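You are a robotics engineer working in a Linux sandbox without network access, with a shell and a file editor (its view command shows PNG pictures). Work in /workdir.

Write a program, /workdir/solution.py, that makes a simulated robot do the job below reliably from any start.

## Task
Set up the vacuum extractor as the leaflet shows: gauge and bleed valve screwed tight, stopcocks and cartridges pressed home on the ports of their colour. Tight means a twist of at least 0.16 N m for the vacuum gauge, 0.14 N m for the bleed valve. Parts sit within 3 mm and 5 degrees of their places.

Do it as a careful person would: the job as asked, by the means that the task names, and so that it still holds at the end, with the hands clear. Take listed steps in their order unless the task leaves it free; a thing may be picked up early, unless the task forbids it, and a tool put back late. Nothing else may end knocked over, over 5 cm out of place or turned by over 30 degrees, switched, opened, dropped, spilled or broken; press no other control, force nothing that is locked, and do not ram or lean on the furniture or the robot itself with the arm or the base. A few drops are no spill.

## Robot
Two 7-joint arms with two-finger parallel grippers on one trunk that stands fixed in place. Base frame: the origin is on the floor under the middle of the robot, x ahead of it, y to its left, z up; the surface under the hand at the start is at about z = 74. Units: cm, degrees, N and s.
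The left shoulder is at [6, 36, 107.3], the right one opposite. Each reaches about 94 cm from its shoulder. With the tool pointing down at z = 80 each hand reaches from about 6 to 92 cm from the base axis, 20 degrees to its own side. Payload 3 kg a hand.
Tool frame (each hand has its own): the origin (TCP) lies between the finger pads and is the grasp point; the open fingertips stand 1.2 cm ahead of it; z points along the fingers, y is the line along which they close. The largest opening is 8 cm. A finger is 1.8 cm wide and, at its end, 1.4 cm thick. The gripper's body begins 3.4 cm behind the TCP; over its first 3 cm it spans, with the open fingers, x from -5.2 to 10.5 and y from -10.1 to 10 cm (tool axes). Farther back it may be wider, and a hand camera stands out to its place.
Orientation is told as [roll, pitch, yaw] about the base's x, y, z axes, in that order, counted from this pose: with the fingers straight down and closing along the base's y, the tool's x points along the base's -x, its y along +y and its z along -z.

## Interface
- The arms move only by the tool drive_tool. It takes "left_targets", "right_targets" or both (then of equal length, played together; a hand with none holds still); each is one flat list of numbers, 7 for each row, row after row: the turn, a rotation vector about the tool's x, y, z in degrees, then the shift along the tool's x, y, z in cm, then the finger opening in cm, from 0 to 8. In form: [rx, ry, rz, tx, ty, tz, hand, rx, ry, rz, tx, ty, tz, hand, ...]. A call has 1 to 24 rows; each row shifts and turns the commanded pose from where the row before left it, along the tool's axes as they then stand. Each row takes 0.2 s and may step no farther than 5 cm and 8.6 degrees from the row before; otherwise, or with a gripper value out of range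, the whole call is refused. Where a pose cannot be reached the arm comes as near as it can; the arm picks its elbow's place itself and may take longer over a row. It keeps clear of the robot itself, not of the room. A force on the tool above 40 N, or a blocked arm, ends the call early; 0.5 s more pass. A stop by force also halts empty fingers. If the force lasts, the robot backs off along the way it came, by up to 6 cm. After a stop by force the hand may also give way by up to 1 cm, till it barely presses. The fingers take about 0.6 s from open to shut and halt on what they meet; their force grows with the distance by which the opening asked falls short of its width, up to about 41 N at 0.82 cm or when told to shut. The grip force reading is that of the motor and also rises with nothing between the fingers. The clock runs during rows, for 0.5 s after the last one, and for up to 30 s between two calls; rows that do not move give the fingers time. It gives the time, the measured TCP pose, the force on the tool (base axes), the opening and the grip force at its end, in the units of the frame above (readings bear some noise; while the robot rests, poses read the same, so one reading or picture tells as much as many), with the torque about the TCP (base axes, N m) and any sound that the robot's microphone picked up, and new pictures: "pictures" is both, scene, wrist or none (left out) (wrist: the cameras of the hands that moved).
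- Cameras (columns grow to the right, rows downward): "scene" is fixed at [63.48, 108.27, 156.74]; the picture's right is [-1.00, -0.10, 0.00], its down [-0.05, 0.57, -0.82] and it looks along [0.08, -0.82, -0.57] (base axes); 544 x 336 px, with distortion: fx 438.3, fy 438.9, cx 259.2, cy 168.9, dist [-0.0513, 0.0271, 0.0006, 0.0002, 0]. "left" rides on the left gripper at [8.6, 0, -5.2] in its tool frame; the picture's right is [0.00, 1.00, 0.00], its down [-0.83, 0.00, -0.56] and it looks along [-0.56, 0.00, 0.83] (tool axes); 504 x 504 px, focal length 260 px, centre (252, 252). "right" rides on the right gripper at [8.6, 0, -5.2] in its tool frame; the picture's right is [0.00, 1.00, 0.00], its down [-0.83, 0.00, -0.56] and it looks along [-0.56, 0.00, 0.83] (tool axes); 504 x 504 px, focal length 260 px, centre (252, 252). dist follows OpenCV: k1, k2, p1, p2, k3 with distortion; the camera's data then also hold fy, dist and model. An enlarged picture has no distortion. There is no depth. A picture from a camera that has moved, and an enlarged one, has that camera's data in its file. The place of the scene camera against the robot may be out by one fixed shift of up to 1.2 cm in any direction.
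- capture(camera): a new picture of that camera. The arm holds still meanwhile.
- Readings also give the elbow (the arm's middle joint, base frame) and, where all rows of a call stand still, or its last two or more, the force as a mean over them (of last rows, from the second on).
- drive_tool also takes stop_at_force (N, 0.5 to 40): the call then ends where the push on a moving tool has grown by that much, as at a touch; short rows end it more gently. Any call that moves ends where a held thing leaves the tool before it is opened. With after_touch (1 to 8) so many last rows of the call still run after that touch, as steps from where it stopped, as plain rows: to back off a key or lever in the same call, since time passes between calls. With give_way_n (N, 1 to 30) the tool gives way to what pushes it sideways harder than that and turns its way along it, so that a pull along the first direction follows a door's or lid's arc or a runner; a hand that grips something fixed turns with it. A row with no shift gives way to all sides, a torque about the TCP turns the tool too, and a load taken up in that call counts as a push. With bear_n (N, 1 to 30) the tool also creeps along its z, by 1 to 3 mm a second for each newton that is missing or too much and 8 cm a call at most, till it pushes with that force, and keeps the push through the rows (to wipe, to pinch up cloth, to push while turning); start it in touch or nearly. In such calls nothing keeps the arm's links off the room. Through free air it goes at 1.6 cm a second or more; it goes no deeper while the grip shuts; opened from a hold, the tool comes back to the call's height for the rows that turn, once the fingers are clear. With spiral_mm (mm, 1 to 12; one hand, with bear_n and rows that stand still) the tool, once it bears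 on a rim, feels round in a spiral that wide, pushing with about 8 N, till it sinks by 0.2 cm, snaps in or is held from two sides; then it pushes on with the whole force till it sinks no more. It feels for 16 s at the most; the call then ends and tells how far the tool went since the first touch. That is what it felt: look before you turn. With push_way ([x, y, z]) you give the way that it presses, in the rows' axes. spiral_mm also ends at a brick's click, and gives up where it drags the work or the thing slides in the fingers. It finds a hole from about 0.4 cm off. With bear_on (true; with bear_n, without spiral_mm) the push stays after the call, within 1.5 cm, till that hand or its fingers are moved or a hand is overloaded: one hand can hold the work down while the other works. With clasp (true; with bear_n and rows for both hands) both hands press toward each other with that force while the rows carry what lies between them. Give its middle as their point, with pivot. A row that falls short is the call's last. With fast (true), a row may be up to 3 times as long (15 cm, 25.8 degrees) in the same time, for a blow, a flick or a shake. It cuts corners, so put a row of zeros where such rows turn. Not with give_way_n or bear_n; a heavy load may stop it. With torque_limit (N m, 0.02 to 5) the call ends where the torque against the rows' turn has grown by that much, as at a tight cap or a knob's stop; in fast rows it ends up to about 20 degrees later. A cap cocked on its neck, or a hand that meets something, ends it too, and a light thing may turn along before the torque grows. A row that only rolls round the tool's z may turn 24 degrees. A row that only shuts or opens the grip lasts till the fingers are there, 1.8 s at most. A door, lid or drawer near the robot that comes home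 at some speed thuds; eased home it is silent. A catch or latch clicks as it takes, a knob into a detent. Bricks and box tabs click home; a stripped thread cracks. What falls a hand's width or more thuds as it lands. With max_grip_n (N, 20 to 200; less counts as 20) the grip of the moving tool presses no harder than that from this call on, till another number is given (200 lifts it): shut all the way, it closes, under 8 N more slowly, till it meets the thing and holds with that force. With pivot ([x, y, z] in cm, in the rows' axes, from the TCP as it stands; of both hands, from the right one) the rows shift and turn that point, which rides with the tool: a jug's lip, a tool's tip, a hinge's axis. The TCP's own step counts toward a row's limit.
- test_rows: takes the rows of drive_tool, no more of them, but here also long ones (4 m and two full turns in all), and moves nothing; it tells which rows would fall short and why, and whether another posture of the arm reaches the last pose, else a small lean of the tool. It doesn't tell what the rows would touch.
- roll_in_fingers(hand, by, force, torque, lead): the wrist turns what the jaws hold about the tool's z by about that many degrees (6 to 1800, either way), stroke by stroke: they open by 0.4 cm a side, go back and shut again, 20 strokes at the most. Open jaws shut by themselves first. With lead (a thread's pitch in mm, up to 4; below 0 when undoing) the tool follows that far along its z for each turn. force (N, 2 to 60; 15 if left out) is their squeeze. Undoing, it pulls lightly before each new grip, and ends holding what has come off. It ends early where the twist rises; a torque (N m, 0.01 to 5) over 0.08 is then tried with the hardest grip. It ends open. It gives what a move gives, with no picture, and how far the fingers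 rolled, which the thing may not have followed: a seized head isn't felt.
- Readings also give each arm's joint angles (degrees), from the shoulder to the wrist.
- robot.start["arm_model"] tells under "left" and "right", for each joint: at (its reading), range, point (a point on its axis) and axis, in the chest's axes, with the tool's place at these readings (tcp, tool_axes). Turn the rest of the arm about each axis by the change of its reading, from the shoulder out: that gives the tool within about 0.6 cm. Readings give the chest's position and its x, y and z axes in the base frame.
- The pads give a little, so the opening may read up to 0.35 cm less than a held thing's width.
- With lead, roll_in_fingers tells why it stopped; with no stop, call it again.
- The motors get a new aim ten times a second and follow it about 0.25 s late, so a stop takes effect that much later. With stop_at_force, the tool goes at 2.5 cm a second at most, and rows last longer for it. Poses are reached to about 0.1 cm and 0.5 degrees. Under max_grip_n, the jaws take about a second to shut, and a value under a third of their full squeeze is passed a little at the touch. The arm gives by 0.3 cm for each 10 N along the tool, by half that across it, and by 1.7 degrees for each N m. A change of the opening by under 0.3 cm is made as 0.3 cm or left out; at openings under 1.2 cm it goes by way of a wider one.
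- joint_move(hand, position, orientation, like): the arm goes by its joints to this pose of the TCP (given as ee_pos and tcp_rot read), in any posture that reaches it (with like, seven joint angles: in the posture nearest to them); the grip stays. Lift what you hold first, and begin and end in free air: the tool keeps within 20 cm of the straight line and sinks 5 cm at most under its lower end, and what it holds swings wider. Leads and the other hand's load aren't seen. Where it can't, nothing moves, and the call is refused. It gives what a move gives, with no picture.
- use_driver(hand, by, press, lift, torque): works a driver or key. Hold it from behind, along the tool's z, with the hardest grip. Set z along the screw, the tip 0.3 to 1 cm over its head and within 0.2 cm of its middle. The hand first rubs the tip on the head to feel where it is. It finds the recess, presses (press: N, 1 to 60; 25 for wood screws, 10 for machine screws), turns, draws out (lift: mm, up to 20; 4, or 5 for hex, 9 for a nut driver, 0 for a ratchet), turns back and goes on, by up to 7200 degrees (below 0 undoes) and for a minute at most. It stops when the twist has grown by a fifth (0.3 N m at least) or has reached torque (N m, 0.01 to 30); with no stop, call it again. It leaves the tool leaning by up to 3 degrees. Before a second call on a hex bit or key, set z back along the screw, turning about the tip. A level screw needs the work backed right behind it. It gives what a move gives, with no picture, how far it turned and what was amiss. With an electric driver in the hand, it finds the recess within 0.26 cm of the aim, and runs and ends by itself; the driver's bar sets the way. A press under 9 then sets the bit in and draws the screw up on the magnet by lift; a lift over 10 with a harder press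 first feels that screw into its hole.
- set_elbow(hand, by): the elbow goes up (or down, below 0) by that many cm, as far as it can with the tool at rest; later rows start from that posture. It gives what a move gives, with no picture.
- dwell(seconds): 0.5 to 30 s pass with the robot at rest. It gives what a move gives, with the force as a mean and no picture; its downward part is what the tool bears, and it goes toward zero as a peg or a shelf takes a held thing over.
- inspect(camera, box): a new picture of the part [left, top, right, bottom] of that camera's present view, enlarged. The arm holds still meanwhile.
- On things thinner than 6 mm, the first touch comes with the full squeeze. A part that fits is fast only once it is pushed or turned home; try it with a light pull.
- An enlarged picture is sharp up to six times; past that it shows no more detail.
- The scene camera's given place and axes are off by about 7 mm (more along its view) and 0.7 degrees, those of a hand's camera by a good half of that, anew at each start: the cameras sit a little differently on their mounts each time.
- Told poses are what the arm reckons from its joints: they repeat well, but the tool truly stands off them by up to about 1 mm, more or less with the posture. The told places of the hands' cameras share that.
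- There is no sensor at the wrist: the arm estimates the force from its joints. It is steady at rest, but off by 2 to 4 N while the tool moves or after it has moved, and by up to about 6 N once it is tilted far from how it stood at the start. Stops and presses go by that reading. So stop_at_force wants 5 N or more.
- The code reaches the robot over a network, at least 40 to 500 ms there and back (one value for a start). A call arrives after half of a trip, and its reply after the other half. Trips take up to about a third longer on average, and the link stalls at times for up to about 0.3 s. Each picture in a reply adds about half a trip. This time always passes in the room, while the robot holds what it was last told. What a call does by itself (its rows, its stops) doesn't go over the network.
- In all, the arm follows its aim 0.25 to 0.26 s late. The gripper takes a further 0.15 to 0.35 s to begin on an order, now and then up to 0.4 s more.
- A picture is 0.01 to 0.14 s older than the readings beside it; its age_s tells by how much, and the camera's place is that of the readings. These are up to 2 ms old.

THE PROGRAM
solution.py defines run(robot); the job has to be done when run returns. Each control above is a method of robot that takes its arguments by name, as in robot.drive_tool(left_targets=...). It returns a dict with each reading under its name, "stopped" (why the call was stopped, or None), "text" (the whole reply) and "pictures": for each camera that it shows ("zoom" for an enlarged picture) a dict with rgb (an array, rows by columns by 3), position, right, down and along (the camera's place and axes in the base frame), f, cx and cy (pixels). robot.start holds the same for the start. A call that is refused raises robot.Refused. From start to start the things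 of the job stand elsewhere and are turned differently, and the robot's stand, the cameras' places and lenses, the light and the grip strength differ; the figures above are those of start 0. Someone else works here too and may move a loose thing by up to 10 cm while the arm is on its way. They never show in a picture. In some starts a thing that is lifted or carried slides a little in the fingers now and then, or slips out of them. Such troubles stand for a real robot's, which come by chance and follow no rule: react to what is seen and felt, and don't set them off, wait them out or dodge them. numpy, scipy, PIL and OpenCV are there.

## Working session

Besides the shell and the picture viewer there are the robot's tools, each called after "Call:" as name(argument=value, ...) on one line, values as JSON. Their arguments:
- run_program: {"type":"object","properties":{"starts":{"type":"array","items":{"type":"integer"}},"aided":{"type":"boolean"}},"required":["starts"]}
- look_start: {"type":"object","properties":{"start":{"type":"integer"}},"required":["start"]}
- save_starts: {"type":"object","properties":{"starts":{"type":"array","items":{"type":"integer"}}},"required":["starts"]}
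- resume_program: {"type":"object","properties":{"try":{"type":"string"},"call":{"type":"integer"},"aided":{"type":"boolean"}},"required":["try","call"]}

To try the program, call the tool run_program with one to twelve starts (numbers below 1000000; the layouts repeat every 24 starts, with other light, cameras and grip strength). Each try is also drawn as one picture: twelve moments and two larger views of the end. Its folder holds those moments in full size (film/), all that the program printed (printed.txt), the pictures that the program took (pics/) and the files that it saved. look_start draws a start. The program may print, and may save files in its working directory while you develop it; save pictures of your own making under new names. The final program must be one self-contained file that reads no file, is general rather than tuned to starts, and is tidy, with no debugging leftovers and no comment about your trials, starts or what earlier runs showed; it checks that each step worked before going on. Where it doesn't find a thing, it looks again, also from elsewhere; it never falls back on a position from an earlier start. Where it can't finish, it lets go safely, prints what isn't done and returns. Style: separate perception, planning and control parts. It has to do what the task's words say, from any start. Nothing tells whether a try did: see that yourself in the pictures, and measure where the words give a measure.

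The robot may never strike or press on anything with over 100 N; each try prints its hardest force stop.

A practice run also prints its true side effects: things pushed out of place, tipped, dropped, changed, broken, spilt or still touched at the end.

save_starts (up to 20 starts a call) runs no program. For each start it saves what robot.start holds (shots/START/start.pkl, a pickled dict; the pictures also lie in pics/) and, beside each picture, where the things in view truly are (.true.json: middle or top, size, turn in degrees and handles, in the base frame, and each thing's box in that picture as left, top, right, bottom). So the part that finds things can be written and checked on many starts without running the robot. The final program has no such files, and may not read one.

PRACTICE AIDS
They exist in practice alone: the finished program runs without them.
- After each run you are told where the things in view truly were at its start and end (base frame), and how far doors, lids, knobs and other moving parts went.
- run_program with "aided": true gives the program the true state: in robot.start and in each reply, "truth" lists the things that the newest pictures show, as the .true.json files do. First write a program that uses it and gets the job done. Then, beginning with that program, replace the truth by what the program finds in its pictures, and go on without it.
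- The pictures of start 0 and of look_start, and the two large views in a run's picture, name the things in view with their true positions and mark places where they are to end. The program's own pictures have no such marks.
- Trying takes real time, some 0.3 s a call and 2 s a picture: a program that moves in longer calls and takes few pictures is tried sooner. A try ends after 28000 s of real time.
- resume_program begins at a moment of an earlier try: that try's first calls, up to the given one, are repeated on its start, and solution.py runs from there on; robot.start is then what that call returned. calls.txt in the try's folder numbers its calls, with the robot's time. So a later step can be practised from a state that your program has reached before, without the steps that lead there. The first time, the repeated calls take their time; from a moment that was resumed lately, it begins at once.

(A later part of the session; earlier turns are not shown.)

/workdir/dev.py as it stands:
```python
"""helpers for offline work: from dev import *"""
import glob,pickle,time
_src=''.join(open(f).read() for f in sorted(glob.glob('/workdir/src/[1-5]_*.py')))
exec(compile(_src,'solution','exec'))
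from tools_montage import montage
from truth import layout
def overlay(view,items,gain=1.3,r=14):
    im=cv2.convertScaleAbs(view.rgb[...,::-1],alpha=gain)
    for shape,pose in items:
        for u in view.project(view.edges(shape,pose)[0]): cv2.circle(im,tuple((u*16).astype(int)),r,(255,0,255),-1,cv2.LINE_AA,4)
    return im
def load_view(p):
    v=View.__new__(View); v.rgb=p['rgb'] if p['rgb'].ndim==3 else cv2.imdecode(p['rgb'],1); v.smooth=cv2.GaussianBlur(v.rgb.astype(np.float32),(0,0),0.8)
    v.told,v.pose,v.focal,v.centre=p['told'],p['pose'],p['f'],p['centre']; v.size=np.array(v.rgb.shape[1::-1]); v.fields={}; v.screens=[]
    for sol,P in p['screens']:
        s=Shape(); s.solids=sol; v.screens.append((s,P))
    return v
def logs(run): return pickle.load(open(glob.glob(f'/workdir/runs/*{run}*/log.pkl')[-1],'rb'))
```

```bash
cd /workdir && cat runs/020_*/printed.txt runs/017_*/printed.txt runs/022_*/log.txt 2>/dev/null | grep -E "^    (drive|roll)|recover" | sed -E 's/^ *([a-z_]+) .* o [-0-9.]+ [-0-9.]+ /\1 /' | sed -E 's/[0-9]+\.?[0-9]*/N/g' | sort | uniq -c | sort -rn | head -40; cat tmp/b_rows.py; ls runs/021_start0; cat runs/021_start0/printed.txt | head -40
```

```text
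    103 drive stopped in row N (right hand): the force on the tool changed by as much as was asked; the commanded pose now l 
     75 drive stopped in row N (left hand): the force on the tool changed by as much as was asked; the commanded pose now l 
     64 drive stopped in row N (right hand): the force on the tool changed by as much as was asked; the commanded pose now l snap
     60 drive stopped in row N (left hand): the force on the tool changed by as much as was asked; the commanded pose now li 
     30 roll_ the twist at the wrist rose to the torque asked for 
     30 drive stopped in row N (right hand): the force on the tool changed by as much as was asked; the commanded pose now  snap
     27 roll_  
     18 drive stopped in row N (right hand): the force on the tool changed by as much as was asked; the commanded pose now  
      9 drive  thud
      9 == recover red cartridge call N t N real N cpu N
      8 == recover yellow cartridge call N t N real N cpu N
      8 == recover tube call N t N real N cpu N
      6 drive  thudthudthud
      6 drive  thudthud
      6 == recover lid call N t N real N cpu N
      5 drive stopped in row N (right hand): it sank and bears again, or is held from two sides; the commanded pose is now t snap
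      5 == recover rack call N t N real N cpu N
      5   File "solution.py", line N, in recover
      4 !! recover call N t N [N, N, N] [-N, -N, N] F [N, N, N] Tz N o N N stopped in row N (right hand): the force on the tool changed by as much as was asked; the commanded pose now  
      4     self.recover(arm, part)
      3 drive stopped in row N (right hand): it sank and bears again, or is held from two sides; the commanded pose is now t 
      3 drive stopped in row N (left hand): it sank and bears again, or is held from two sides; the commanded pose is now th 
      3 !! recover call N t N [N, N, N] [N, N, -N] F [-N, -N, -N] Tz -N o N N  
      3 !! recover call N t N [N, N, N] [-N, -N, N] F [-N, N, N] Tz -N o N N stopped in row N (right hand): the force on the tool changed by as much as was asked; the commanded pose now  
      3 !! recover call N t N [N, N, N] [-N, -N, N] F [-N, -N, N] Tz N o N N stopped in row N (right hand): the force on the tool changed by as much as was asked; the commanded pose now  
      2 drive stopped in row N (right hand): the held thing left the tool; the commanded pose is now the measured one thud
      2 drive stopped in row N (left hand): the held thing left the tool; the commanded pose is now the measured one 
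      2 drive  thudthudthudthud
      2 == recover tank call N t N real N cpu N
      2 == recover gauge call N t N real N cpu N
      2 == recover blue cartridge call N t N real N cpu N
      2 !! recover call N t N [N, N, N] [-N, N, -N] F [N, -N, -N] Tz -N o N N  
      2 !! recover call N t N [N, N, N] [-N, -N, N] F [N, -N, N] Tz N o N N stopped in row N (right hand): the force on the tool changed by as much as was asked; the commanded pose now  
      2 !! recover call N t N [N, N, N] [-N, -N, N] F [-N, -N, N] Tz -N o N N stopped in row N (right hand): the force on the tool changed by as much as was asked; the commanded pose now  
      1 drive stopped in row N (right hand): the held thing left the tool; the commanded pose is now the measured one snap
      1 drive stopped in row N (right hand): the held thing left the tool; the commanded pose is now the measured one 
      1 drive stopped in row N (right hand): the force on the tool passed its limit at N N (the readings are from after th 
      1 drive  thudthudthudthudthud
      1 drive  thudthud, thudthud
      1 drive  thudthud, thud

def run(robot):
    J = Job(Counted(robot)); arm = J.arms['right']; out = []
    J.park(J.arms['left'])
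    arm.move(tool_at((62, -15, 105), 30))
    for point in ((66, 2, 91), (62, -30, 76), (80, -22, 82)):
      for lean in (45, 60, 80):
        for cam in (1, -1):
          for yaw in range(0, 360, 45):
            goal = tool_at(point, yaw, cam * lean)
            poses = [arm.pose] + between(arm.pose, raised(goal, 8), 'right', 30, 20) + [goal]
            rows = [float(v) for a, b in zip(poses, poses[1:]) for v in (*rotvec(inv(a) @ b), *(inv(a) @ b)[:3, 3], 4)]
            t = _time.time()
            r = robot.test_rows(right_targets=rows)
            out.append((point, lean * cam, yaw, round(reach_margin(goal, 'right'), 1), len(poses) - 1, {k: v for k, v in r.items() if k != 'pictures'}, _time.time() - t))
    _pk.dump(out, open('rows.pkl', 'wb'))
calls.txt
film
film.png
pics
printed.txt
rows.pkl
solution.py
```

```bash
cd /workdir && grep -h -B3 -A4 '!! recover' runs/020_*/printed.txt | cut -c1-330; head -30 runs/020_start29/calls.txt; cat t_plan.py; cat truth.py
```

```text
    drive {'stop_at_force': 6}  call 42 t 106.8 [79.0, 7.2, 95.12] [0.1, -0.1, -7.3] F [1.5, -1.0, -1.4] Tz 0.03 o 1.34 38.2 stopped in row 3 (left hand): the force on the tool changed by as much as was asked; the commanded pose now li 
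    inserted (0.06 -0.08 11.64 | yaw 0.04 tilt 0.23) lean 0 yaw -7 o 1.34
the rack stopped 10.7 cm short of its seat
!! recover call 43 t 107.8 [78.97, 7.2, 96.04] [0.0, -0.1, -7.3] F [1.5, -0.7, -2.7] Tz -0.11 o 1.34 37.7  
== recover rack call 43 t 108 real 188 cpu 29
  [12] locate tank 0.57 (79.05 7.20 73.98 | yaw -97.47 tilt 0.01) change [-0.02  0.01 -0.  ] rot [ 0.02 -0.01  0.04]
  [13] measure_held rack 0.75 (79.16 7.23 87.72 | yaw -97.86 tilt 0.18) change [ 0.01 -0.03 -0.  ] rot [ 0.14  0.06 -0.11]
    drive {'stop_at_force': 6}  call 49 t 115.4 [79.0, 7.16, 95.1] [0.1, -0.4, -7.2] F [0.3, -1.7, 1.1] Tz -0.13 o 1.34 38.3 stopped in row 3 (left hand): the force on the tool changed by as much as was asked; the commanded pose now li 
--
    drive {'stop_at_force': 6}  call 51 t 121.9 [79.06, 7.61, 93.03] [-9.7, -0.4, -7.3] F [1.5, -0.7, 0.4] Tz -0.05 o 1.34 38.2 stopped in row 3 (left hand): the force on the tool changed by as much as was asked; the commanded pose now li 
    inserted (1.15 -0.00 11.71 | yaw 0.05 tilt 8.91) lean 9 yaw -7 o 1.34
the rack stopped 8.6 cm short of its seat
!! recover call 52 t 123.4 [79.06, 7.56, 95.98] [-8.6, -0.4, -7.3] F [1.2, -1.1, -1.2] Tz 0.02 o 1.34 38.0  
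== recover rack call 52 t 123 real 210 cpu 30
  [14] locate tank 0.60 (78.99 7.16 73.98 | yaw -97.44 tilt 0.04) change [ 0.04 -0.05 -0.01] rot [-0.03  0.01  0.03]
  [15] measure_held rack 0.75 (78.80 7.09 87.66 | yaw -97.50 tilt 0.79) change [ 0.09 -0.05 -0.02] rot [0.21 0.65 0.24]
    drive {'stop_at_force': 6}  call 58 t 135.9 [78.95, 7.24, 84.39] [0.3, -0.8, -7.2] F [0.5, -0.2, 2.0] Tz 0.07 o 1.34 37.9 stopped in row 24 (left hand): the force on the tool changed by as much as was asked; the commanded pose now l 
--
  [40] measure lid 0.91 (63.95 -23.74 73.99 | yaw -82.00 tilt 0.19) change [0.02 0.03 0.02] rot [-0.16  0.06 -0.  ]
    drive {}  call 134 t 317.5 [63.84, -23.72, 82.62] [0.1, 0.0, 8.2] F [-2.2, 1.0, -0.6] Tz -0.03 o 0.99 0.0 stopped in row 5 (right hand): the held thing left the tool; the commanded pose is now the measured one 
the lid slipped from the fingers
!! recover call 134 t 317.5 [63.84, -23.72, 82.62] [0.1, 0.0, 8.2] F [-2.2, 1.0, -0.6] Tz -0.03 o 0.99 0.0 stopped in row 5 (right hand): the held thing left the tool; the commanded pose is now the measured one 
== recover lid call 134 t 318 real 434 cpu 40
!! believed (63.92 -23.74 77.97 | yaw -81.90 tilt 0.03) [('extractor lid', [63.9, -23.9, 76.6], -83.0, 0)]
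!! truth [('extractor lid', [63.9, -23.9, 76.6], -83.0, 0)]
!! truth [('extractor lid', [63.9, -23.9, 76.6], -83.0, 0)]
--
    drive {'stop_at_force': 6}  call 92 t 217.0 [69.15, 3.09, 90.49] [-0.6, 24.3, -30.0] F [-0.2, -1.2, -3.1] Tz -0.03 o 1.51 42.4 stopped in row 3 (left hand): the force on the tool changed by as much as was asked; the commanded pose now li 
    inserted (-0.04 -0.17 6.59 | yaw -0.11 tilt 1.87) lean 24 yaw -30 o 1.51
the tube stopped 6.0 cm short of its seat
!! recover call 93 t 218.4 [69.08, 3.12, 91.13] [-0.5, 24.3, -30.5] F [-0.3, -1.7, -4.0] Tz -0.11 o 1.51 42.5  
== recover tube call 93 t 218 real 285 cpu 35
  [26] locate tank 0.74 (67.74 5.95 74.04 | yaw -69.85 tilt 0.03) change [-0.03 -0.1   0.03] rot [ 0.   -0.02 -0.13]
  [27] measure_held tube 0.78 (67.11 4.11 82.63 | yaw 59.71 tilt 13.76) change [ 1.69 -0.08  0.91] rot [ 0.33 15.54  0.71]
  [28] measure_seat rack 0.73 (67.71 5.89 75.04 | yaw -69.76 tilt 0.05) change [ 0.    0.01 -0.  ] rot [ 0.    0.   -0.01]
--
    drive {'stop_at_force': 6}  call 118 t 263.0 [64.76, 12.26, 90.5] [0.5, 10.4, -19.2] F [-2.3, -1.5, -0.1] Tz 0.02 o 1.51 41.2 stopped in row 4 (left hand): the force on the tool changed by as much as was asked; the commanded pose now li 
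    inserted (0.03 -0.04 6.60 | yaw 0.28 tilt 0.30) lean 10 yaw -19 o 1.51
the tube stopped 5.1 cm short of its seat
!! recover call 119 t 264.5 [64.75, 12.26, 92.04] [0.5, 10.4, -19.2] F [-3.6, -0.1, -2.3] Tz -0.14 o 1.51 42.2  
== recover tube call 119 t 264 real 345 cpu 39
  [35] locate tank 0.52 (67.81 6.04 74.07 | yaw -69.74 tilt 0.03) change [-0.07  0.11  0.  ] rot [ 0.05 -0.02  0.24]
  [36] measure_held tube 0.49 (64.97 11.52 83.23 | yaw -40.13 tilt 8.06) change [-0.63 -0.02 -0.33] rot [ 0.16 -7.55  0.37]
  [37] measure_seat rack 0.57 (67.79 5.96 75.07 | yaw -69.74 tilt 0.05) change [ 0.02 -0.01  0.  ] rot [-0.   -0.   -0.12]
--
    drive {'stop_at_force': 6}  call 127 t 294.2 [65.46, 12.48, 90.38] [1.0, 18.4, -129.4] F [-1.4, 0.1, -0.2] Tz -0.14 o 1.51 41.9 stopped in row 2 (left hand): the force on the tool changed by as much as was asked; the commanded pose now li 
    inserted (-0.34 0.19 6.52 | yaw -0.03 tilt 0.15) lean 18 yaw -129 o 1.51
the tube stopped 5.0 cm short of its seat
!! recover call 128 t 295.8 [65.36, 12.61, 91.86] [0.5, 18.3, -129.0] F [-1.3, -0.9, -3.1] Tz -0.4 o 1.51 41.9  
== recover tube call 128 t 296 real 389 cpu 40
  [38] locate tank 0.58 (67.91 6.12 74.02 | yaw -69.90 tilt 0.03) change [-0.04  0.12 -0.05] rot [ 0.    0.04 -0.16]
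  [39] measure_held tube 0.49 (66.21 11.89 83.13 | yaw 70.27 tilt 4.27) change [-0.7   0.01 -0.2 ] rot [-0.16 -4.3  -0.47]
  [40] measure_seat rack 0.67 (67.90 6.09 75.02 | yaw -69.93 tilt 0.06) change [-0.05  0.03  0.  ] rot [ 0.    0.   -0.03]
--
    inserted (-0.66 0.53 -0.25 | yaw 2.01 tilt 0.76) lean 23 yaw -18 o 1.42
  [41] measure_seated tube 0.15 (65.09 12.25 75.41 | yaw 70.08 tilt 0.70) change [-0.23  0.49 -0.02] rot [-0.2  -0.61  0.  ]
the tube does not sit as it should
!! recover call 139 t 327.6 [64.89, 11.79, 88.98] [1.0, 22.7, -17.3] F [-1.9, -0.1, -4.0] Tz -0.19 o 2.32 0.1  
== recover tube call 139 t 328 real 431 cpu 42
!! believed (65.09 12.25 75.41 | yaw 70.08 tilt 0.70) [('collection tube', [67.0, 8.8, 80.2], 65.0, 0), ('collection tube', [68.9, 3.3, 80.2], 65.0, 0), ('collection tube', [62.4, 12.7, 80.2], 95.0, 0), ('collection tube', [85.6, 20.6, 79.3], -93.0, 0)]
!! truth [('collection tube', [67.0, 8.8, 80.2], 65.0, 0), ('collection tube', [68.9, 3.3, 80.2], 65.0, 0), ('collection tube', [62.4, 12.7, 80.2], 95.0, 0), ('collection tube', [85.6, 20.6, 79.3], -93.0, 0)]
!! truth [('collection tube', [67.0, 8.8, 80.2], 65.0, 0), ('collection tube', [68.9, 3.3, 80.2], 65.0, 0), ('collection tube', [62.4, 12.7, 80.2], 95.0, 0), ('collection tube', [85.6, 20.6, 79.3], -93.0, 0)]
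--
    drive {'stop_at_force': 6}  call 184 t 413.4 [67.87, 6.1, 90.11] [0.2, 0.9, 19.8] F [-1.2, -1.2, -1.8] Tz -0.02 o 6.87 41.7 stopped in row 4 (right hand): the force on the tool changed by as much as was asked; the commanded pose now l 
    inserted (0.01 -0.09 3.34 | yaw 0.09 tilt 0.46) lean 1 yaw 20 o 6.87
the lid stopped 2.1 cm short of its seat
!! recover call 185 t 414.7 [67.84, 6.11, 91.3] [-0.2, 1.3, 19.9] F [-0.9, -0.3, -1.0] Tz -0.28 o 6.87 42.2  
== recover lid call 185 t 415 real 535 cpu 49
  [56] locate tank 0.58 (67.95 6.10 73.98 | yaw -70.09 tilt 0.01) change [ 0.   -0.01  0.  ] rot [-0.03 -0.02  0.01]
  [57] measure_held lid 0.78 (67.92 6.07 87.76 | yaw -70.00 tilt 0.11) change [-0.02  0.02 -0.02] rot [-0.03  0.1  -0.03]
    drive {'stop_at_force': 6}  call 191 t 424.4 [67.89, 6.13, 90.18] [0.1, 0.8, 19.9] F [-0.1, -0.6, -2.6] Tz 0.01 o 6.87 42.2 stopped in row 3 (right hand): the force on the tool changed by as much as was asked; the commanded pose now l 
--
    drive {'stop_at_force': 6}  call 211 t 479.7 [64.37, 15.79, 91.24] [-0.1, 0.0, -61.8] F [-0.8, -0.6, -2.3] Tz -0.16 o 3.89 42.3 stopped in row 3 (left hand): the force on the tool changed by as much as was asked; the commanded pose now li 
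    inserted (0.02 -0.03 2.04 | yaw 0.30 tilt 0.31) lean 0 yaw -62 o 3.89
the gauge stopped 0.8 cm short of its seat
!! recover call 212 t 480.9 [64.35, 15.8, 92.48] [-0.1, 0.0, -61.8] F [0.2, 0.1, -1.8] Tz -0.08 o 3.89 41.8  
== recover gauge call 212 t 481 real 641 cpu 53
  [64] locate tank 0.68 (68.08 6.08 74.02 | yaw -71.07 tilt 0.05) change [0.02 0.15 0.01] rot [ 0.03  0.01 -0.06]
  [65] measure_held gauge 0.59 (64.41 15.85 90.53 | yaw -72.24 tilt 0.33) change [ 0.03  0.01 -0.01] rot [-0.02  0.01 -0.01]
  [66] measure_seat lid 0.39 (67.64 5.87 83.32 | yaw -72.09 tilt 0.05) change [-0.01 -0.12  0.  ] rot [-0.   -0.    0.03]
--
    inserted (0.03 -0.02 0.26 | yaw 0.05 tilt 0.29) lean 10 yaw 160 o 1.46
  [88] measure_seated red cartridge 0.20 (68.75 8.33 89.49 | yaw -29.56 tilt 0.85) change [ 0.09 -0.36 -0.07] rot [-0.71 -0.4  -0.  ]
the red cartridge does not sit as it should
!! recover call 276 t 734.1 [68.79, 8.7, 100.23] [-0.8, 9.7, 160.1] F [1.2, -0.6, 1.2] Tz -0.15 o 2.24 0.4  snap
== recover red cartridge call 276 t 734 real 995 cpu 68
!! believed (68.75 8.33 89.49 | yaw -29.56 tilt 0.85) [('red extraction cartridge', [68.8, 8.4, 95.2], -29.0, 2), ('yellow extraction cartridge', [85.3, -28.5, 78.2], -69.0, 0), ('green extraction cartridge', [80.6, -15.8, 78.2], -69.0, 0)]
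!! truth [('red extraction cartridge', [68.8, 8.3, 95.2], -29.0, 2), ('yellow extraction cartridge', [85.3, -28.5, 78.2], -69.0, 0), ('green extraction cartridge', [80.6, -15.8, 78.2], -69.0, 0)]
!! truth [('red extraction cartridge', [68.8, 8.3, 95.2], -29.0, 2), ('yellow extraction cartridge', [85.3, -28.5, 78.2], -69.0, 0), ('green extraction cartridge', [80.6, -15.8, 78.2], -69.0, 0)]
--
    drive {'stop_at_force': 6}  call 65 t 154.0 [68.92, 2.67, 94.7] [-0.9, -1.0, 10.4] F [-0.9, 1.7, 0.0] Tz -0.11 o 1.36 28.0 stopped in row 4 (left hand): the force on the tool changed by as much as was asked; the commanded pose now li 
    inserted (0.08 0.03 11.55 | yaw 0.16 tilt 0.25) lean 1 yaw 10 o 1.35
the rack stopped 10.3 cm short of its seat
!! recover call 66 t 155.2 [68.88, 2.72, 95.91] [-0.2, -0.8, 10.4] F [-0.5, 2.0, -1.4] Tz -0.04 o 1.35 28.4  
== recover rack call 66 t 155 real 230 cpu 32
  [15] locate tank 0.66 (68.86 2.84 74.00 | yaw -79.94 tilt 0.02) change [-0.    0.01  0.  ] rot [-0.   -0.   -0.04]
  [16] measure_held rack 0.73 (68.79 2.76 87.63 | yaw -80.34 tilt 0.88) change [ 0.04 -0.09  0.03] rot [0.58 0.27 0.09]
    drive {'stop_at_force': 6}  call 72 t 168.5 [68.91, 2.72, 84.4] [0.5, -1.1, 10.3] F [-0.6, 1.8, 0.4] Tz -0.03 o 1.35 27.8 stopped in row 24 (left hand): the force on the tool changed by as much as was asked; the commanded pose now l 
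--
    drive {'stop_at_force': 6}  call 158 t 323.6 [68.69, 2.78, 88.65] [-0.5, 0.2, 10.2] F [4.5, 0.9, -2.5] Tz 0.06 o 6.86 27.8 stopped in row 7 (right hand): the force on the tool changed by as much as was asked; the commanded pose now l 
    inserted (0.02 -0.01 3.50 | yaw 0.42 tilt 0.15) lean 0 yaw 11 o 6.86
the lid stopped 0.6 cm short of its seat
!! recover call 159 t 324.9 [68.62, 2.77, 91.58] [-0.4, 0.2, 10.7] F [2.8, 0.3, -1.3] Tz 0.03 o 6.86 27.9  
== recover lid call 159 t 325 real 454 cpu 49
  [46] locate tank 0.49 (68.67 2.82 74.08 | yaw -79.84 tilt 0.03) change [ 0.02 -0.02 -0.  ] rot [-0.02 -0.    0.01]
  [47] measure_held lid 0.78 (68.83 2.86 87.80 | yaw -79.97 tilt 1.41) change [-0.12 -0.02  0.01] rot [ 0.17 -1.72  0.05]
    drive {'stop_at_force': 6}  call 165 t 335.3 [68.66, 2.79, 88.15] [0.1, 1.7, 10.3] F [4.1, 1.6, -2.7] Tz -0.02 o 6.86 27.9 stopped in row 7 (right hand): the force on the tool changed by as much as was asked; the commanded pose now l 
--
    inserted (-0.03 -0.03 0.18 | yaw -0.27 tilt 0.18) lean 7 yaw 79 o 1.47
    drive {'stop_at_force': 20}  call 348 t 834.8 [69.74, -4.46, 96.53] [-0.8, 6.5, 78.9] F [2.1, -0.5, 0.3] Tz -0.04 o 1.47 28.4 stopped in row 10 (right hand): the force on the tool changed by as much as was asked; the commanded pose now  
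the blue cartridge did not snap home
!! recover call 349 t 838.9 [69.86, -4.15, 95.74] [-1.1, 6.2, 79.1] F [-1.5, 0.1, 27.9] Tz -0.16 o 1.47 28.0  
== recover blue cartridge call 349 t 839 real 1152 cpu 84
  [110] locate tank 0.69 (68.66 2.69 74.03 | yaw -79.99 tilt 0.04) change [-0.03  0.01 -0.03] rot [-0.01 -0.   -0.1 ]
  [111] measure_held blue cartridge 0.46 (69.41 -4.49 91.39 | yaw 170.45 tilt 8.22) change [ 0.54  0.03 -0.51] rot [ 0.25  7.5  -0.65]
  [112] measure_seat lid 0.82 (68.70 2.69 83.31 | yaw -80.00 tilt 0.02) change [ 0.02 -0.01 -0.  ] rot [0.   0.   0.08]
--
    drive {'stop_at_force': 20}  call 356 t 851.5 [69.43, -4.62, 95.73] [-0.3, -0.7, 58.8] F [2.6, 0.7, -1.2] Tz -0.17 o 1.47 28.0 stopped in row 10 (right hand): the force on the tool changed by as much as was asked; the commanded pose now  
    drive {'stop_at_force': 30}  call 357 t 855.4 [69.41, -4.57, 95.38] [-0.3, -1.0, 58.9] F [1.4, 0.6, 2.6] Tz -0.08 o 1.47 27.8 stopped in row 16 (right hand): the force on the tool changed by as much as was asked; the commanded pose now  
the blue cartridge did not snap home
!! recover call 357 t 855.4 [69.41, -4.57, 95.38] [-0.3, -1.0, 58.9] F [1.4, 0.6, 2.6] Tz -0.08 o 1.47 27.8 stopped in row 16 (right hand): the force on the tool changed by as much as was asked; the commanded pose now  
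== recover blue cartridge call 357 t 855 real 1189 cpu 88
  [113] locate tank 0.69 (68.70 2.72 74.01 | yaw -80.06 tilt 0.03) change [-0.02  0.05 -0.02] rot [-0.02 -0.   -0.06]
  [114] measure_held blue cartridge 0.81 (69.40 -4.45 93.40 | yaw 170.03 tilt 2.57) change [ 0.62  0.02 -1.01] rot [ 0.01 -2.57 -0.09]
  [115] measure_seat lid 0.83 (68.74 2.72 83.28 | yaw -80.01 tilt 0.00) change [-0.   -0.   -0.01] rot [0.   0.   0.05]
--
== tank call 28 t 85 real 126 cpu 21
  [8] locate tank 0.83 (77.73 9.32 74.01 | yaw -97.64 tilt 0.02) change [ 0.11 -0.1  -0.  ] rot [ 0.03  0.   -0.17]
the tank slipped from the fingers
!! recover call 34 t 100.6 [73.87, 9.79, 85.73] [-0.2, 0.0, -98.0] F [0.2, -2.3, -0.9] Tz -0.06 o 0.0 24.4  
== recover tank call 34 t 101 real 142 cpu 23
!! believed (77.77 9.32 74.91 | yaw -97.64 tilt 0.02) [('extractor tank', [72.7, 1.7, 79.8], -100.0, 0)]
!! truth [('extractor tank', [72.7, 1.7, 79.8], -100.0, 0)]
!! truth [('extractor tank', [72.7, 1.7, 79.8], -100.0, 0)]
--
    drive {'stop_at_force': 6}  call 161 t 378.5 [68.05, 3.06, 90.19] [-0.2, 0.1, -0.3] F [-0.3, -0.4, -4.0] Tz 0.09 o 6.86 33.8 stopped in row 4 (right hand): the force on the tool changed by as much as was asked; the commanded pose now l 
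    inserted (0.02 0.07 3.36 | yaw -0.10 tilt 0.24) lean 0 yaw -0 o 6.86
the lid stopped 2.2 cm short of its seat
!! recover call 162 t 380.0 [68.01, 3.06, 91.38] [-0.3, 0.1, -0.4] F [0.2, -0.1, -2.8] Tz -0.07 o 6.86 33.7  
== recover lid call 162 t 380 real 437 cpu 46
  [49] locate tank 0.62 (67.96 3.05 74.05 | yaw -90.16 tilt 0.06) change [ 0.02 -0.02  0.01] rot [-0.    0.01  0.05]
  [50] measure_held lid 0.81 (67.89 3.04 87.77 | yaw -90.30 tilt 0.27) change [ 0.04 -0.01  0.01] rot [ 0.05 -0.01  0.1 ]
    drive {'stop_at_force': 6}  call 168 t 392.4 [67.9, 3.02, 88.02] [0.1, 0.1, -0.3] F [0.0, 0.0, -3.6] Tz -0.05 o 6.86 34.3 stopped in row 7 (right hand): the force on the tool changed by as much as was asked; the commanded pose now l 
< truncated lines 144-299 >
...  0.  ] rot [-0.    0.01  0.01]
    inserted (-0.10 0.00 -0.57 | yaw -0.09 tilt 0.18) lean 25 yaw 60 o 1.45
    drive {'stop_at_force': 30}  call 363 t 849.5 [65.17, 7.82, 92.58] [-0.5, -25.2, 60.4] F [0.1, 0.7, 3.0] Tz 0.2 o 1.45 37.1 stopped in row 16 (right hand): the force on the tool changed by as much as was asked; the commanded pose now  
the yellow cartridge did not snap home
!! recover call 363 t 849.5 [65.17, 7.82, 92.58] [-0.5, -25.2, 60.4] F [0.1, 0.7, 3.0] Tz 0.2 o 1.45 37.1 stopped in row 16 (right hand): the force on the tool changed by as much as was asked; the commanded pose now  
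== recover yellow cartridge call 363 t 850 real 1187 cpu 89
y", line 1412, in run
    for name, step in J.steps: step()
                               ~~~~^^
--
    inserted (0.02 0.12 0.31 | yaw -0.02 tilt 0.35) lean 30 yaw 190 o 1.48
  [99] measure_seated green cartridge 0.08 (67.63 -0.55 89.54 | yaw -79.95 tilt 0.77) change [ 0.58 -0.72  0.01] rot [-0.28 -0.68  0.  ]
the green cartridge does not sit as it should
!! recover call 308 t 713.1 [68.24, 0.12, 100.16] [-0.5, 29.9, -170.5] F [-1.9, -1.1, 1.9] Tz 0.19 o 2.28 0.1  snap
== recover green cartridge call 308 t 713 real 956 cpu 71
!! believed (67.63 -0.55 89.54 | yaw -79.95 tilt 0.77) [('red extraction cartridge', [67.2, 7.6, 93.2], -79.0, 0), ('yellow extraction cartridge', [67.9, 3.9, 93.3], -69.0, 0), ('green extraction cartridge', [69.0, -1.6, 93.4], -80.0, 1)]
!! truth [('red extraction cartridge', [67.2, 7.6, 93.2], -79.0, 0), ('yellow extraction cartridge', [67.9, 3.9, 93.3], -69.0, 0), ('green extraction cartridge', [69.0, -1.6, 93.4], -80.0, 1)]
!! truth [('red extraction cartridge', [67.2, 7.6, 93.2], -79.0, 0), ('yellow extraction cartridge', [67.9, 3.9, 93.3], -69.0, 0), ('green extraction cartridge', [69.0, -1.6, 93.4], -80.0, 1)]
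--
  [58] measure red stopcock 0.87 (73.40 -24.24 74.63 | yaw -92.03 tilt 0.04) change [ 0.04 -0.04  0.01] rot [ 0.04 -0.   -0.6 ]
    drive {}  call 192 t 571.4 [71.96, -16.43, 91.29] [0.1, 0.0, 90.6] F [0.8, -0.5, -0.2] Tz -0.05 o 0.0 23.9 stopped in row 7 (right hand): the held thing left the tool; the commanded pose is now the measured one thud
the red stopcock slipped from the fingers
!! recover call 192 t 571.4 [71.96, -16.43, 91.29] [0.1, 0.0, 90.6] F [0.8, -0.5, -0.2] Tz -0.05 o 0.0 23.9 stopped in row 7 (right hand): the held thing left the tool; the commanded pose is now the measured one thud
== recover red stopcock call 192 t 571 real 739 cpu 51
!! believed (71.90 -16.44 87.22 | yaw -89.43 tilt 0.27) [('red stopcock', [55.3, -21.7, 75.0], -73.0, 91), ('yellow stopcock', [73.2, -15.2, 76.3], -91.0, 0), ('green stopcock', [72.9, -28.7, 76.3], -91.0, 0), ('blue stopcock', [73.1, -19.6, 76.3], -92.0, 0)]
!! truth [('red stopcock', [55.3, -21.7, 75.0], -74.0, 90), ('yellow stopcock', [73.2, -15.2, 76.3], -91.0, 0), ('green stopcock', [72.9, -28.7, 76.3], -91.0, 0), ('blue stopcock', [73.1, -19.6, 76.3], -92.0, 0)]
!! truth [('red stopcock', [55.3, -21.7, 75.0], -74.0, 90), ('yellow stopcock', [73.2, -15.2, 76.3], -91.0, 0), ('green stopcock', [72.9, -28.7, 76.3], -91.0, 0), ('blue stopcock', [73.1, -19.6, 76.3], -92.0, 0)]
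--
    inserted (0.09 -0.01 -0.56 | yaw 0.05 tilt 0.17) lean 10 yaw 60 o 1.46
    drive {'stop_at_force': 30}  call 278 t 713.2 [67.08, 11.87, 93.01] [-0.3, -10.8, 60.3] F [-1.3, 0.1, 3.0] Tz -0.11 o 1.46 30.8 stopped in row 17 (right hand): the force on the tool changed by as much as was asked; the commanded pose now  
the red cartridge did not snap home
!! recover call 278 t 713.2 [67.08, 11.87, 93.01] [-0.3, -10.8, 60.3] F [-1.3, 0.1, 3.0] Tz -0.11 o 1.46 30.8 stopped in row 17 (right hand): the force on the tool changed by as much as was asked; the commanded pose now  
== recover red cartridge call 278 t 713 real 937 cpu 63
  [87] locate tank 0.75 (67.89 4.99 73.98 | yaw -79.77 tilt 0.01) change [ 0.06  0.03 -0.01] rot [-0.02 -0.   -0.02]
  [88] measure_held red cartridge 0.80 (66.36 11.17 92.41 | yaw -80.29 tilt 5.20) change [ 0.52  0.06 -0.14] rot [-0.33  5.43  0.62]
  [89] measure_seat lid 0.73 (67.90 4.99 83.30 | yaw -79.84 tilt 0.02) change [ 0.   -0.01  0.  ] rot [0.   0.01 0.01]
    inserted (-0.01 -0.03 -0.58 | yaw 0.30 tilt 0.29) lean 15 yaw 61 o 1.46
    drive {'stop_at_force': 30}  call 286 t 729.0 [66.93, 11.67, 92.94] [-0.8, -16.2, 61.3] F [-0.8, 0.7, 2.8] Tz -0.19 o 1.46 30.6 stopped in row 17 (right hand): the force on the tool changed by as much as was asked; the commanded pose now  
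the red cartridge did not snap home
!! recover call 286 t 729.0 [66.93, 11.67, 92.94] [-0.8, -16.2, 61.3] F [-0.8, 0.7, 2.8] Tz -0.19 o 1.46 30.6 stopped in row 17 (right hand): the force on the tool changed by as much as was asked; the commanded pose now  
== recover red cartridge call 286 t 729 real 969 cpu 65
  [90] locate tank 0.72 (67.92 4.93 73.99 | yaw -79.78 tilt 0.02) change [0.06 0.02 0.01] rot [ 0.02  0.   -0.01]
  [91] measure_held red cartridge 0.75 (66.58 11.11 92.43 | yaw -79.91 tilt 2.74) change [ 0.36 -0.03 -0.2 ] rot [ 0.01  2.87 -0.03]
  [92] measure_seat lid 0.72 (67.92 4.94 83.31 | yaw -79.82 tilt 0.03) change [-0.01 -0.01  0.  ] rot [-0.    0.01  0.03]
    inserted (-0.01 0.06 -0.56 | yaw -0.22 tilt 0.18) lean 18 yaw 61 o 1.46
    drive {'stop_at_force': 30}  call 294 t 745.1 [67.08, 11.82, 92.91] [-0.6, -19.1, 60.8] F [-1.2, -0.1, 3.4] Tz -0.09 o 1.46 31.4 stopped in row 17 (right hand): the force on the tool changed by as much as was asked; the commanded pose now  
the red cartridge did not snap home
!! recover call 294 t 745.1 [67.08, 11.82, 92.91] [-0.6, -19.1, 60.8] F [-1.2, -0.1, 3.4] Tz -0.09 o 1.46 31.4 stopped in row 17 (right hand): the force on the tool changed by as much as was asked; the commanded pose now  
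== recover red cartridge call 294 t 745 real 998 cpu 68
  [93] locate tank 0.76 (67.96 4.95 73.98 | yaw -79.79 tilt 0.01) change [-0.01  0.04 -0.02] rot [-0.01  0.   -0.01]
  [94] measure_held red cartridge 0.65 (66.49 11.04 92.43 | yaw -80.13 tilt 5.06) change [ 0.42  0.02 -0.2 ] rot [-0.05  4.91  0.15]
  [95] measure_seat lid 0.74 (67.95 4.95 83.30 | yaw -79.81 tilt 0.04) change [-0.   -0.01  0.  ] rot [-0.    0.01  0.02]
    inserted (-0.02 0.01 -0.69 | yaw 0.02 tilt 0.15) lean 23 yaw 61 o 1.46
    drive {'stop_at_force': 30}  call 302 t 761.2 [66.85, 11.65, 92.82] [-0.7, -24.1, 61.7] F [1.1, 1.2, 2.4] Tz 0.01 o 1.46 30.3 stopped in row 16 (right hand): the force on the tool changed by as much as was asked; the commanded pose now  
the red cartridge did not snap home
!! recover call 302 t 761.2 [66.85, 11.65, 92.82] [-0.7, -24.1, 61.7] F [1.1, 1.2, 2.4] Tz 0.01 o 1.46 30.3 stopped in row 16 (right hand): the force on the tool changed by as much as was asked; the commanded pose now  
== recover red cartridge call 302 t 761 real 1029 cpu 70
  [96] locate tank 0.78 (67.91 4.95 73.99 | yaw -79.69 tilt 0.02) change [-0.   -0.04  0.01] rot [ 0.01 -0.    0.1 ]
  [97] measure_held red cartridge 0.63 (66.59 11.08 92.43 | yaw -79.81 tilt 2.31) change [ 0.15 -0.03 -0.13] rot [ 0.09  1.55 -0.38]
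  [98] measure_seat lid 0.72 (67.89 4.94 83.32 | yaw -79.71 tilt 0.05) change [ 0.   -0.01  0.01] rot [-0.    0.01 -0.  ]
    inserted (0.02 0.02 -0.63 | yaw 0.28 tilt 0.25) lean 25 yaw 61 o 1.46
    drive {'stop_at_force': 30}  call 310 t 777.0 [66.93, 11.69, 92.76] [-0.6, -26.0, 61.3] F [-0.5, -0.5, 1.9] Tz -0.02 o 1.46 30.6 stopped in row 17 (right hand): the force on the tool changed by as much as was asked; the commanded pose now  
the red cartridge did not snap home
!! recover call 310 t 777.0 [66.93, 11.69, 92.76] [-0.6, -26.0, 61.3] F [-0.5, -0.5, 1.9] Tz -0.02 o 1.46 30.6 stopped in row 17 (right hand): the force on the tool changed by as much as was asked; the commanded pose now  
== recover red cartridge call 310 t 777 real 1057 cpu 72
  [99] locate tank 0.76 (67.97 4.94 73.97 | yaw -79.80 tilt 0.01) change [ 0.01  0.06 -0.01] rot [-0.02  0.   -0.11]
  [100] measure_held red cartridge 0.58 (66.58 11.17 92.49 | yaw -79.97 tilt 2.94) change [ 0.26  0.   -0.2 ] rot [-0.01  3.03  0.02]
  [101] measure_seat lid 0.70 (67.94 4.94 83.31 | yaw -79.86 tilt 0.06) change [-0.   -0.01  0.  ] rot [ 0.    0.   -0.03]
    inserted (0.07 0.10 -0.57 | yaw -0.20 tilt 0.12) lean 28 yaw 60 o 1.46
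    drive {'stop_at_force': 30}  call 318 t 792.1 [67.18, 11.61, 93.51] [-1.1, -29.3, 60.9] F [0.2, -1.0, 1.6] Tz -0.3 o 1.46 30.9 stopped in row 15 (right hand): the force on the tool passed its limit at 41 N (the readings are from after th 
the red cartridge did not snap home
!! recover call 318 t 792.1 [67.18, 11.61, 93.51] [-1.1, -29.3, 60.9] F [0.2, -1.0, 1.6] Tz -0.3 o 1.46 30.9 stopped in row 15 (right hand): the force on the tool passed its limit at 41 N (the readings are from after th 
== recover red cartridge call 318 t 792 real 1086 cpu 74
  [102] locate tank 0.75 (67.96 4.97 73.96 | yaw -79.84 tilt 0.02) change [-0.03 -0.01 -0.01] rot [-0.02 -0.01 -0.04]
  [103] measure_held red cartridge 0.64 (66.66 11.25 92.47 | yaw -80.18 tilt 1.87) change [ 0.11  0.02 -0.16] rot [-0.03  1.83  0.16]
  [104] measure_seat lid 0.73 (67.92 4.96 83.29 | yaw -79.89 tilt 0.06) change [ 0.   -0.01  0.  ] rot [0.   0.01 0.  ]
    inserted (-0.06 -0.00 -0.70 | yaw -0.00 tilt 0.06) lean 30 yaw 61 o 1.46
    drive {'stop_at_force': 30}  call 326 t 808.1 [66.88, 11.68, 92.63] [-0.6, -30.3, 61.0] F [0.1, 1.7, 2.5] Tz 0.1 o 1.46 30.9 stopped in row 16 (right hand): the force on the tool changed by as much as was asked; the commanded pose now  
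the red cartridge did not snap home
!! recover call 326 t 808.1 [66.88, 11.68, 92.63] [-0.6, -30.3, 61.0] F [0.1, 1.7, 2.5] Tz 0.1 o 1.46 30.9 stopped in row 16 (right hand): the force on the tool changed by as much as was asked; the commanded pose now  
== recover red cartridge call 326 t 808 real 1114 cpu 76
  [105] locate tank 0.76 (67.93 4.96 73.97 | yaw -79.87 tilt 0.02) change [ 0.01 -0.03  0.01] rot [ 0.    0.01 -0.03]
  [106] measure_held red cartridge 0.63 (66.66 11.12 92.37 | yaw -79.55 tilt 2.76) change [ 0.13 -0.04 -0.11] rot [ 0.06  2.29 -0.36]
  [107] measure_seat lid 0.71 (67.88 4.95 83.31 | yaw -79.90 tilt 0.08) change [ 0.   -0.01  0.01] rot [-0.    0.01  0.02]
    inserted (-0.04 -0.01 -0.72 | yaw -0.12 tilt 0.10) lean 32 yaw 60 o 1.46
    drive {'stop_at_force': 30}  call 334 t 823.9 [66.79, 11.55, 92.59] [-0.3, -32.4, 60.3] F [-0.1, 0.6, 2.6] Tz -0.14 o 1.46 30.9 stopped in row 16 (right hand): the force on the tool changed by as much as was asked; the commanded pose now  
the red cartridge did not snap home
!! recover call 334 t 823.9 [66.79, 11.55, 92.59] [-0.3, -32.4, 60.3] F [-0.1, 0.6, 2.6] Tz -0.14 o 1.46 30.9 stopped in row 16 (right hand): the force on the tool changed by as much as was asked; the commanded pose now  
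== recover red cartridge call 334 t 824 real 1143 cpu 79
n.py", line 1412, in run
    for name, step in J.steps: step()
                               ~~~~^^
1 3.0 s drive_tool
2 6.4 s drive_tool
3 7.0 s inspect
4 18.4 s drive_tool
5 18.9 s inspect
6 23.9 s drive_tool
7 24.4 s inspect
8 29.2 s drive_tool
9 29.8 s inspect
10 32.8 s drive_tool
11 33.2 s inspect
12 38.2 s drive_tool
13 38.8 s inspect
14 44.6 s drive_tool
15 45.1 s inspect
16 49.9 s drive_tool
17 53.8 s drive_tool
18 54.3 s inspect
19 64.3 s drive_tool
20 64.8 s inspect
21 69.6 s drive_tool
22 70.1 s inspect
23 74.9 s drive_tool
24 75.4 s inspect
25 78.4 s drive_tool
26 79.0 s inspect
27 83.9 s drive_tool
28 84.4 s inspect
29 91.0 s drive_tool
30 91.5 s inspect
from dev import *
import sys
from multiprocessing import Pool
names=dict(rack='rack',lid='lid',tubes='tube holder',fittings='fitting holder',stopcocks='stopcock holder',cartridges='cartridge holder',tank='tank')
def one(s):
    B={names[k]:Thing(names[k],frame(v[0],v[1],74,v[2])) for k,v in layout(s).items()}
    for n,st in STOCK.items():
        for k,a in st: Thing(k,B[n].pose@frame(*a),B[n])
    roots=list(B.values()); tank=B['tank']; rack,lid=B['rack'],B['lid']
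    allt=lambda p:[t for r in roots if r.carrier is None for t in r.family if t not in p.family]
    out=[]; t0=time.time()
    def draw():
        P=plan_tank(tank,allt(tank)); m=min(reach_margin(tool_at(apply(P,(x,0,22)),-60*SIGN[side]),side) for side,x in(("right",PORTS[0]),("left",BOSSES["valve"])))
        out.append('T(%.0f %.0f %.0f d%.0f m%.1f)'%(P[0,3],P[1,3],yaw_of(P),apart(P,tank.pose)[0],m)); tank.pose=P
    def do(p,seat,car):
        side=SIDE[p.kind]; seat=car.pose@seat
        try:
            h=plan_pick(p,seat,side,allt(p)); c,tl=plan_place(p.kind,inv(h),seat,side,allt(p))
            cl=min(clearance(apply(p.pose@h,hand_shape(WIDTH[p.kind]+.9).skin()),allt(p)),clearance(apply(tl,hand_shape(WIDTH[p.kind]+.7).skin()),allt(p)))
            l=np.linalg.norm(split(p.pose@h,side)[:3]); m=min(reach_margin(p.pose@h,side),reach_margin(raised(tl,8),side))
            out.append(p.kind[0]+('%d'%(yaw_of(h@FINGERS_DOWN).__round__()) if p.kind=='stopcock' else '')+('/%.0f'%l if l>1 else '')+('(m%.1f)'%m if m<2 else '')+('(c%.2f)'%cl if cl<.3 else ''))
        except Trouble: out.append(p.kind+' FAIL')
        p.put(seat,car)
    draw(); do(rack,frame(0,0,1),tank)
    for p,x in zip(sorted(B['tube holder'].load,key=lambda t:-reach_margin(tool_at(t.pose[:3,3]),'left')),sorted(PORTS,key=abs)): do(p,frame(x,0,.4),rack)
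    draw(); do(lid,frame(0,0,9.3),tank)
    for p in list(B['fitting holder'].load): do(p,frame(BOSSES[p.kind],0,4.15),lid)
    L=list(B['stopcock holder'].load)
    for i,x in zip((1,3,0,2),PORTS): do(L[i],frame(x,0,3.65),lid)
    L=list(B['cartridge holder'].load)
    for i,x in zip((2,0,3,1),PORTS): do(L[i],frame(x,0,6.25),lid)
    return '%d %s %.0fs'%(s,' '.join(out),time.time()-t0)
with Pool(2) as P: print('\n'.join(P.map(one,range(24))))
import json,pickle,numpy as np
def things(s):
    T={}
    for c in ['scene','left','right']:
        for t in json.load(open(f'/workdir/shots/{s}/pics/000_{c}.true.json'))['things']:
            T.setdefault(t['name'],{})[tuple(t['centre'])]=t
    return {k:list(v.values()) for k,v in T.items()}
def at(t,x,y=0):
    a=np.radians(t['yaw']); return np.array(t['centre'][:2])+x*np.array([np.cos(a),np.sin(a)])+y*np.array([-np.sin(a),np.cos(a)])
def layout(s):
    T=things(s); g=lambda n:T[n][0]
    P=lambda p,t:(float(p[0]),float(p[1]),t['yaw'])
    tb=T['collection tube']
    return dict(tank=P(at(g('extractor tank'),0),g('extractor tank')),rack=P(at(g('collection rack'),0),g('collection rack')),lid=P(at(g('extractor lid'),0),g('extractor lid')),
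      tubes=P(np.mean([at(t,0) for t in tb],0),tb[0]),fittings=P(at(g('vacuum gauge'),3),g('vacuum gauge')),
      stopcocks=P(np.mean([at(g(c+' stopcock'),0,.4) for c in('red','green','blue','yellow')],0),g('red stopcock')),
      cartridges=P((at(g('green extraction cartridge'),0)+at(g('yellow extraction cartridge'),0))/2,g('red extraction cartridge')))
```

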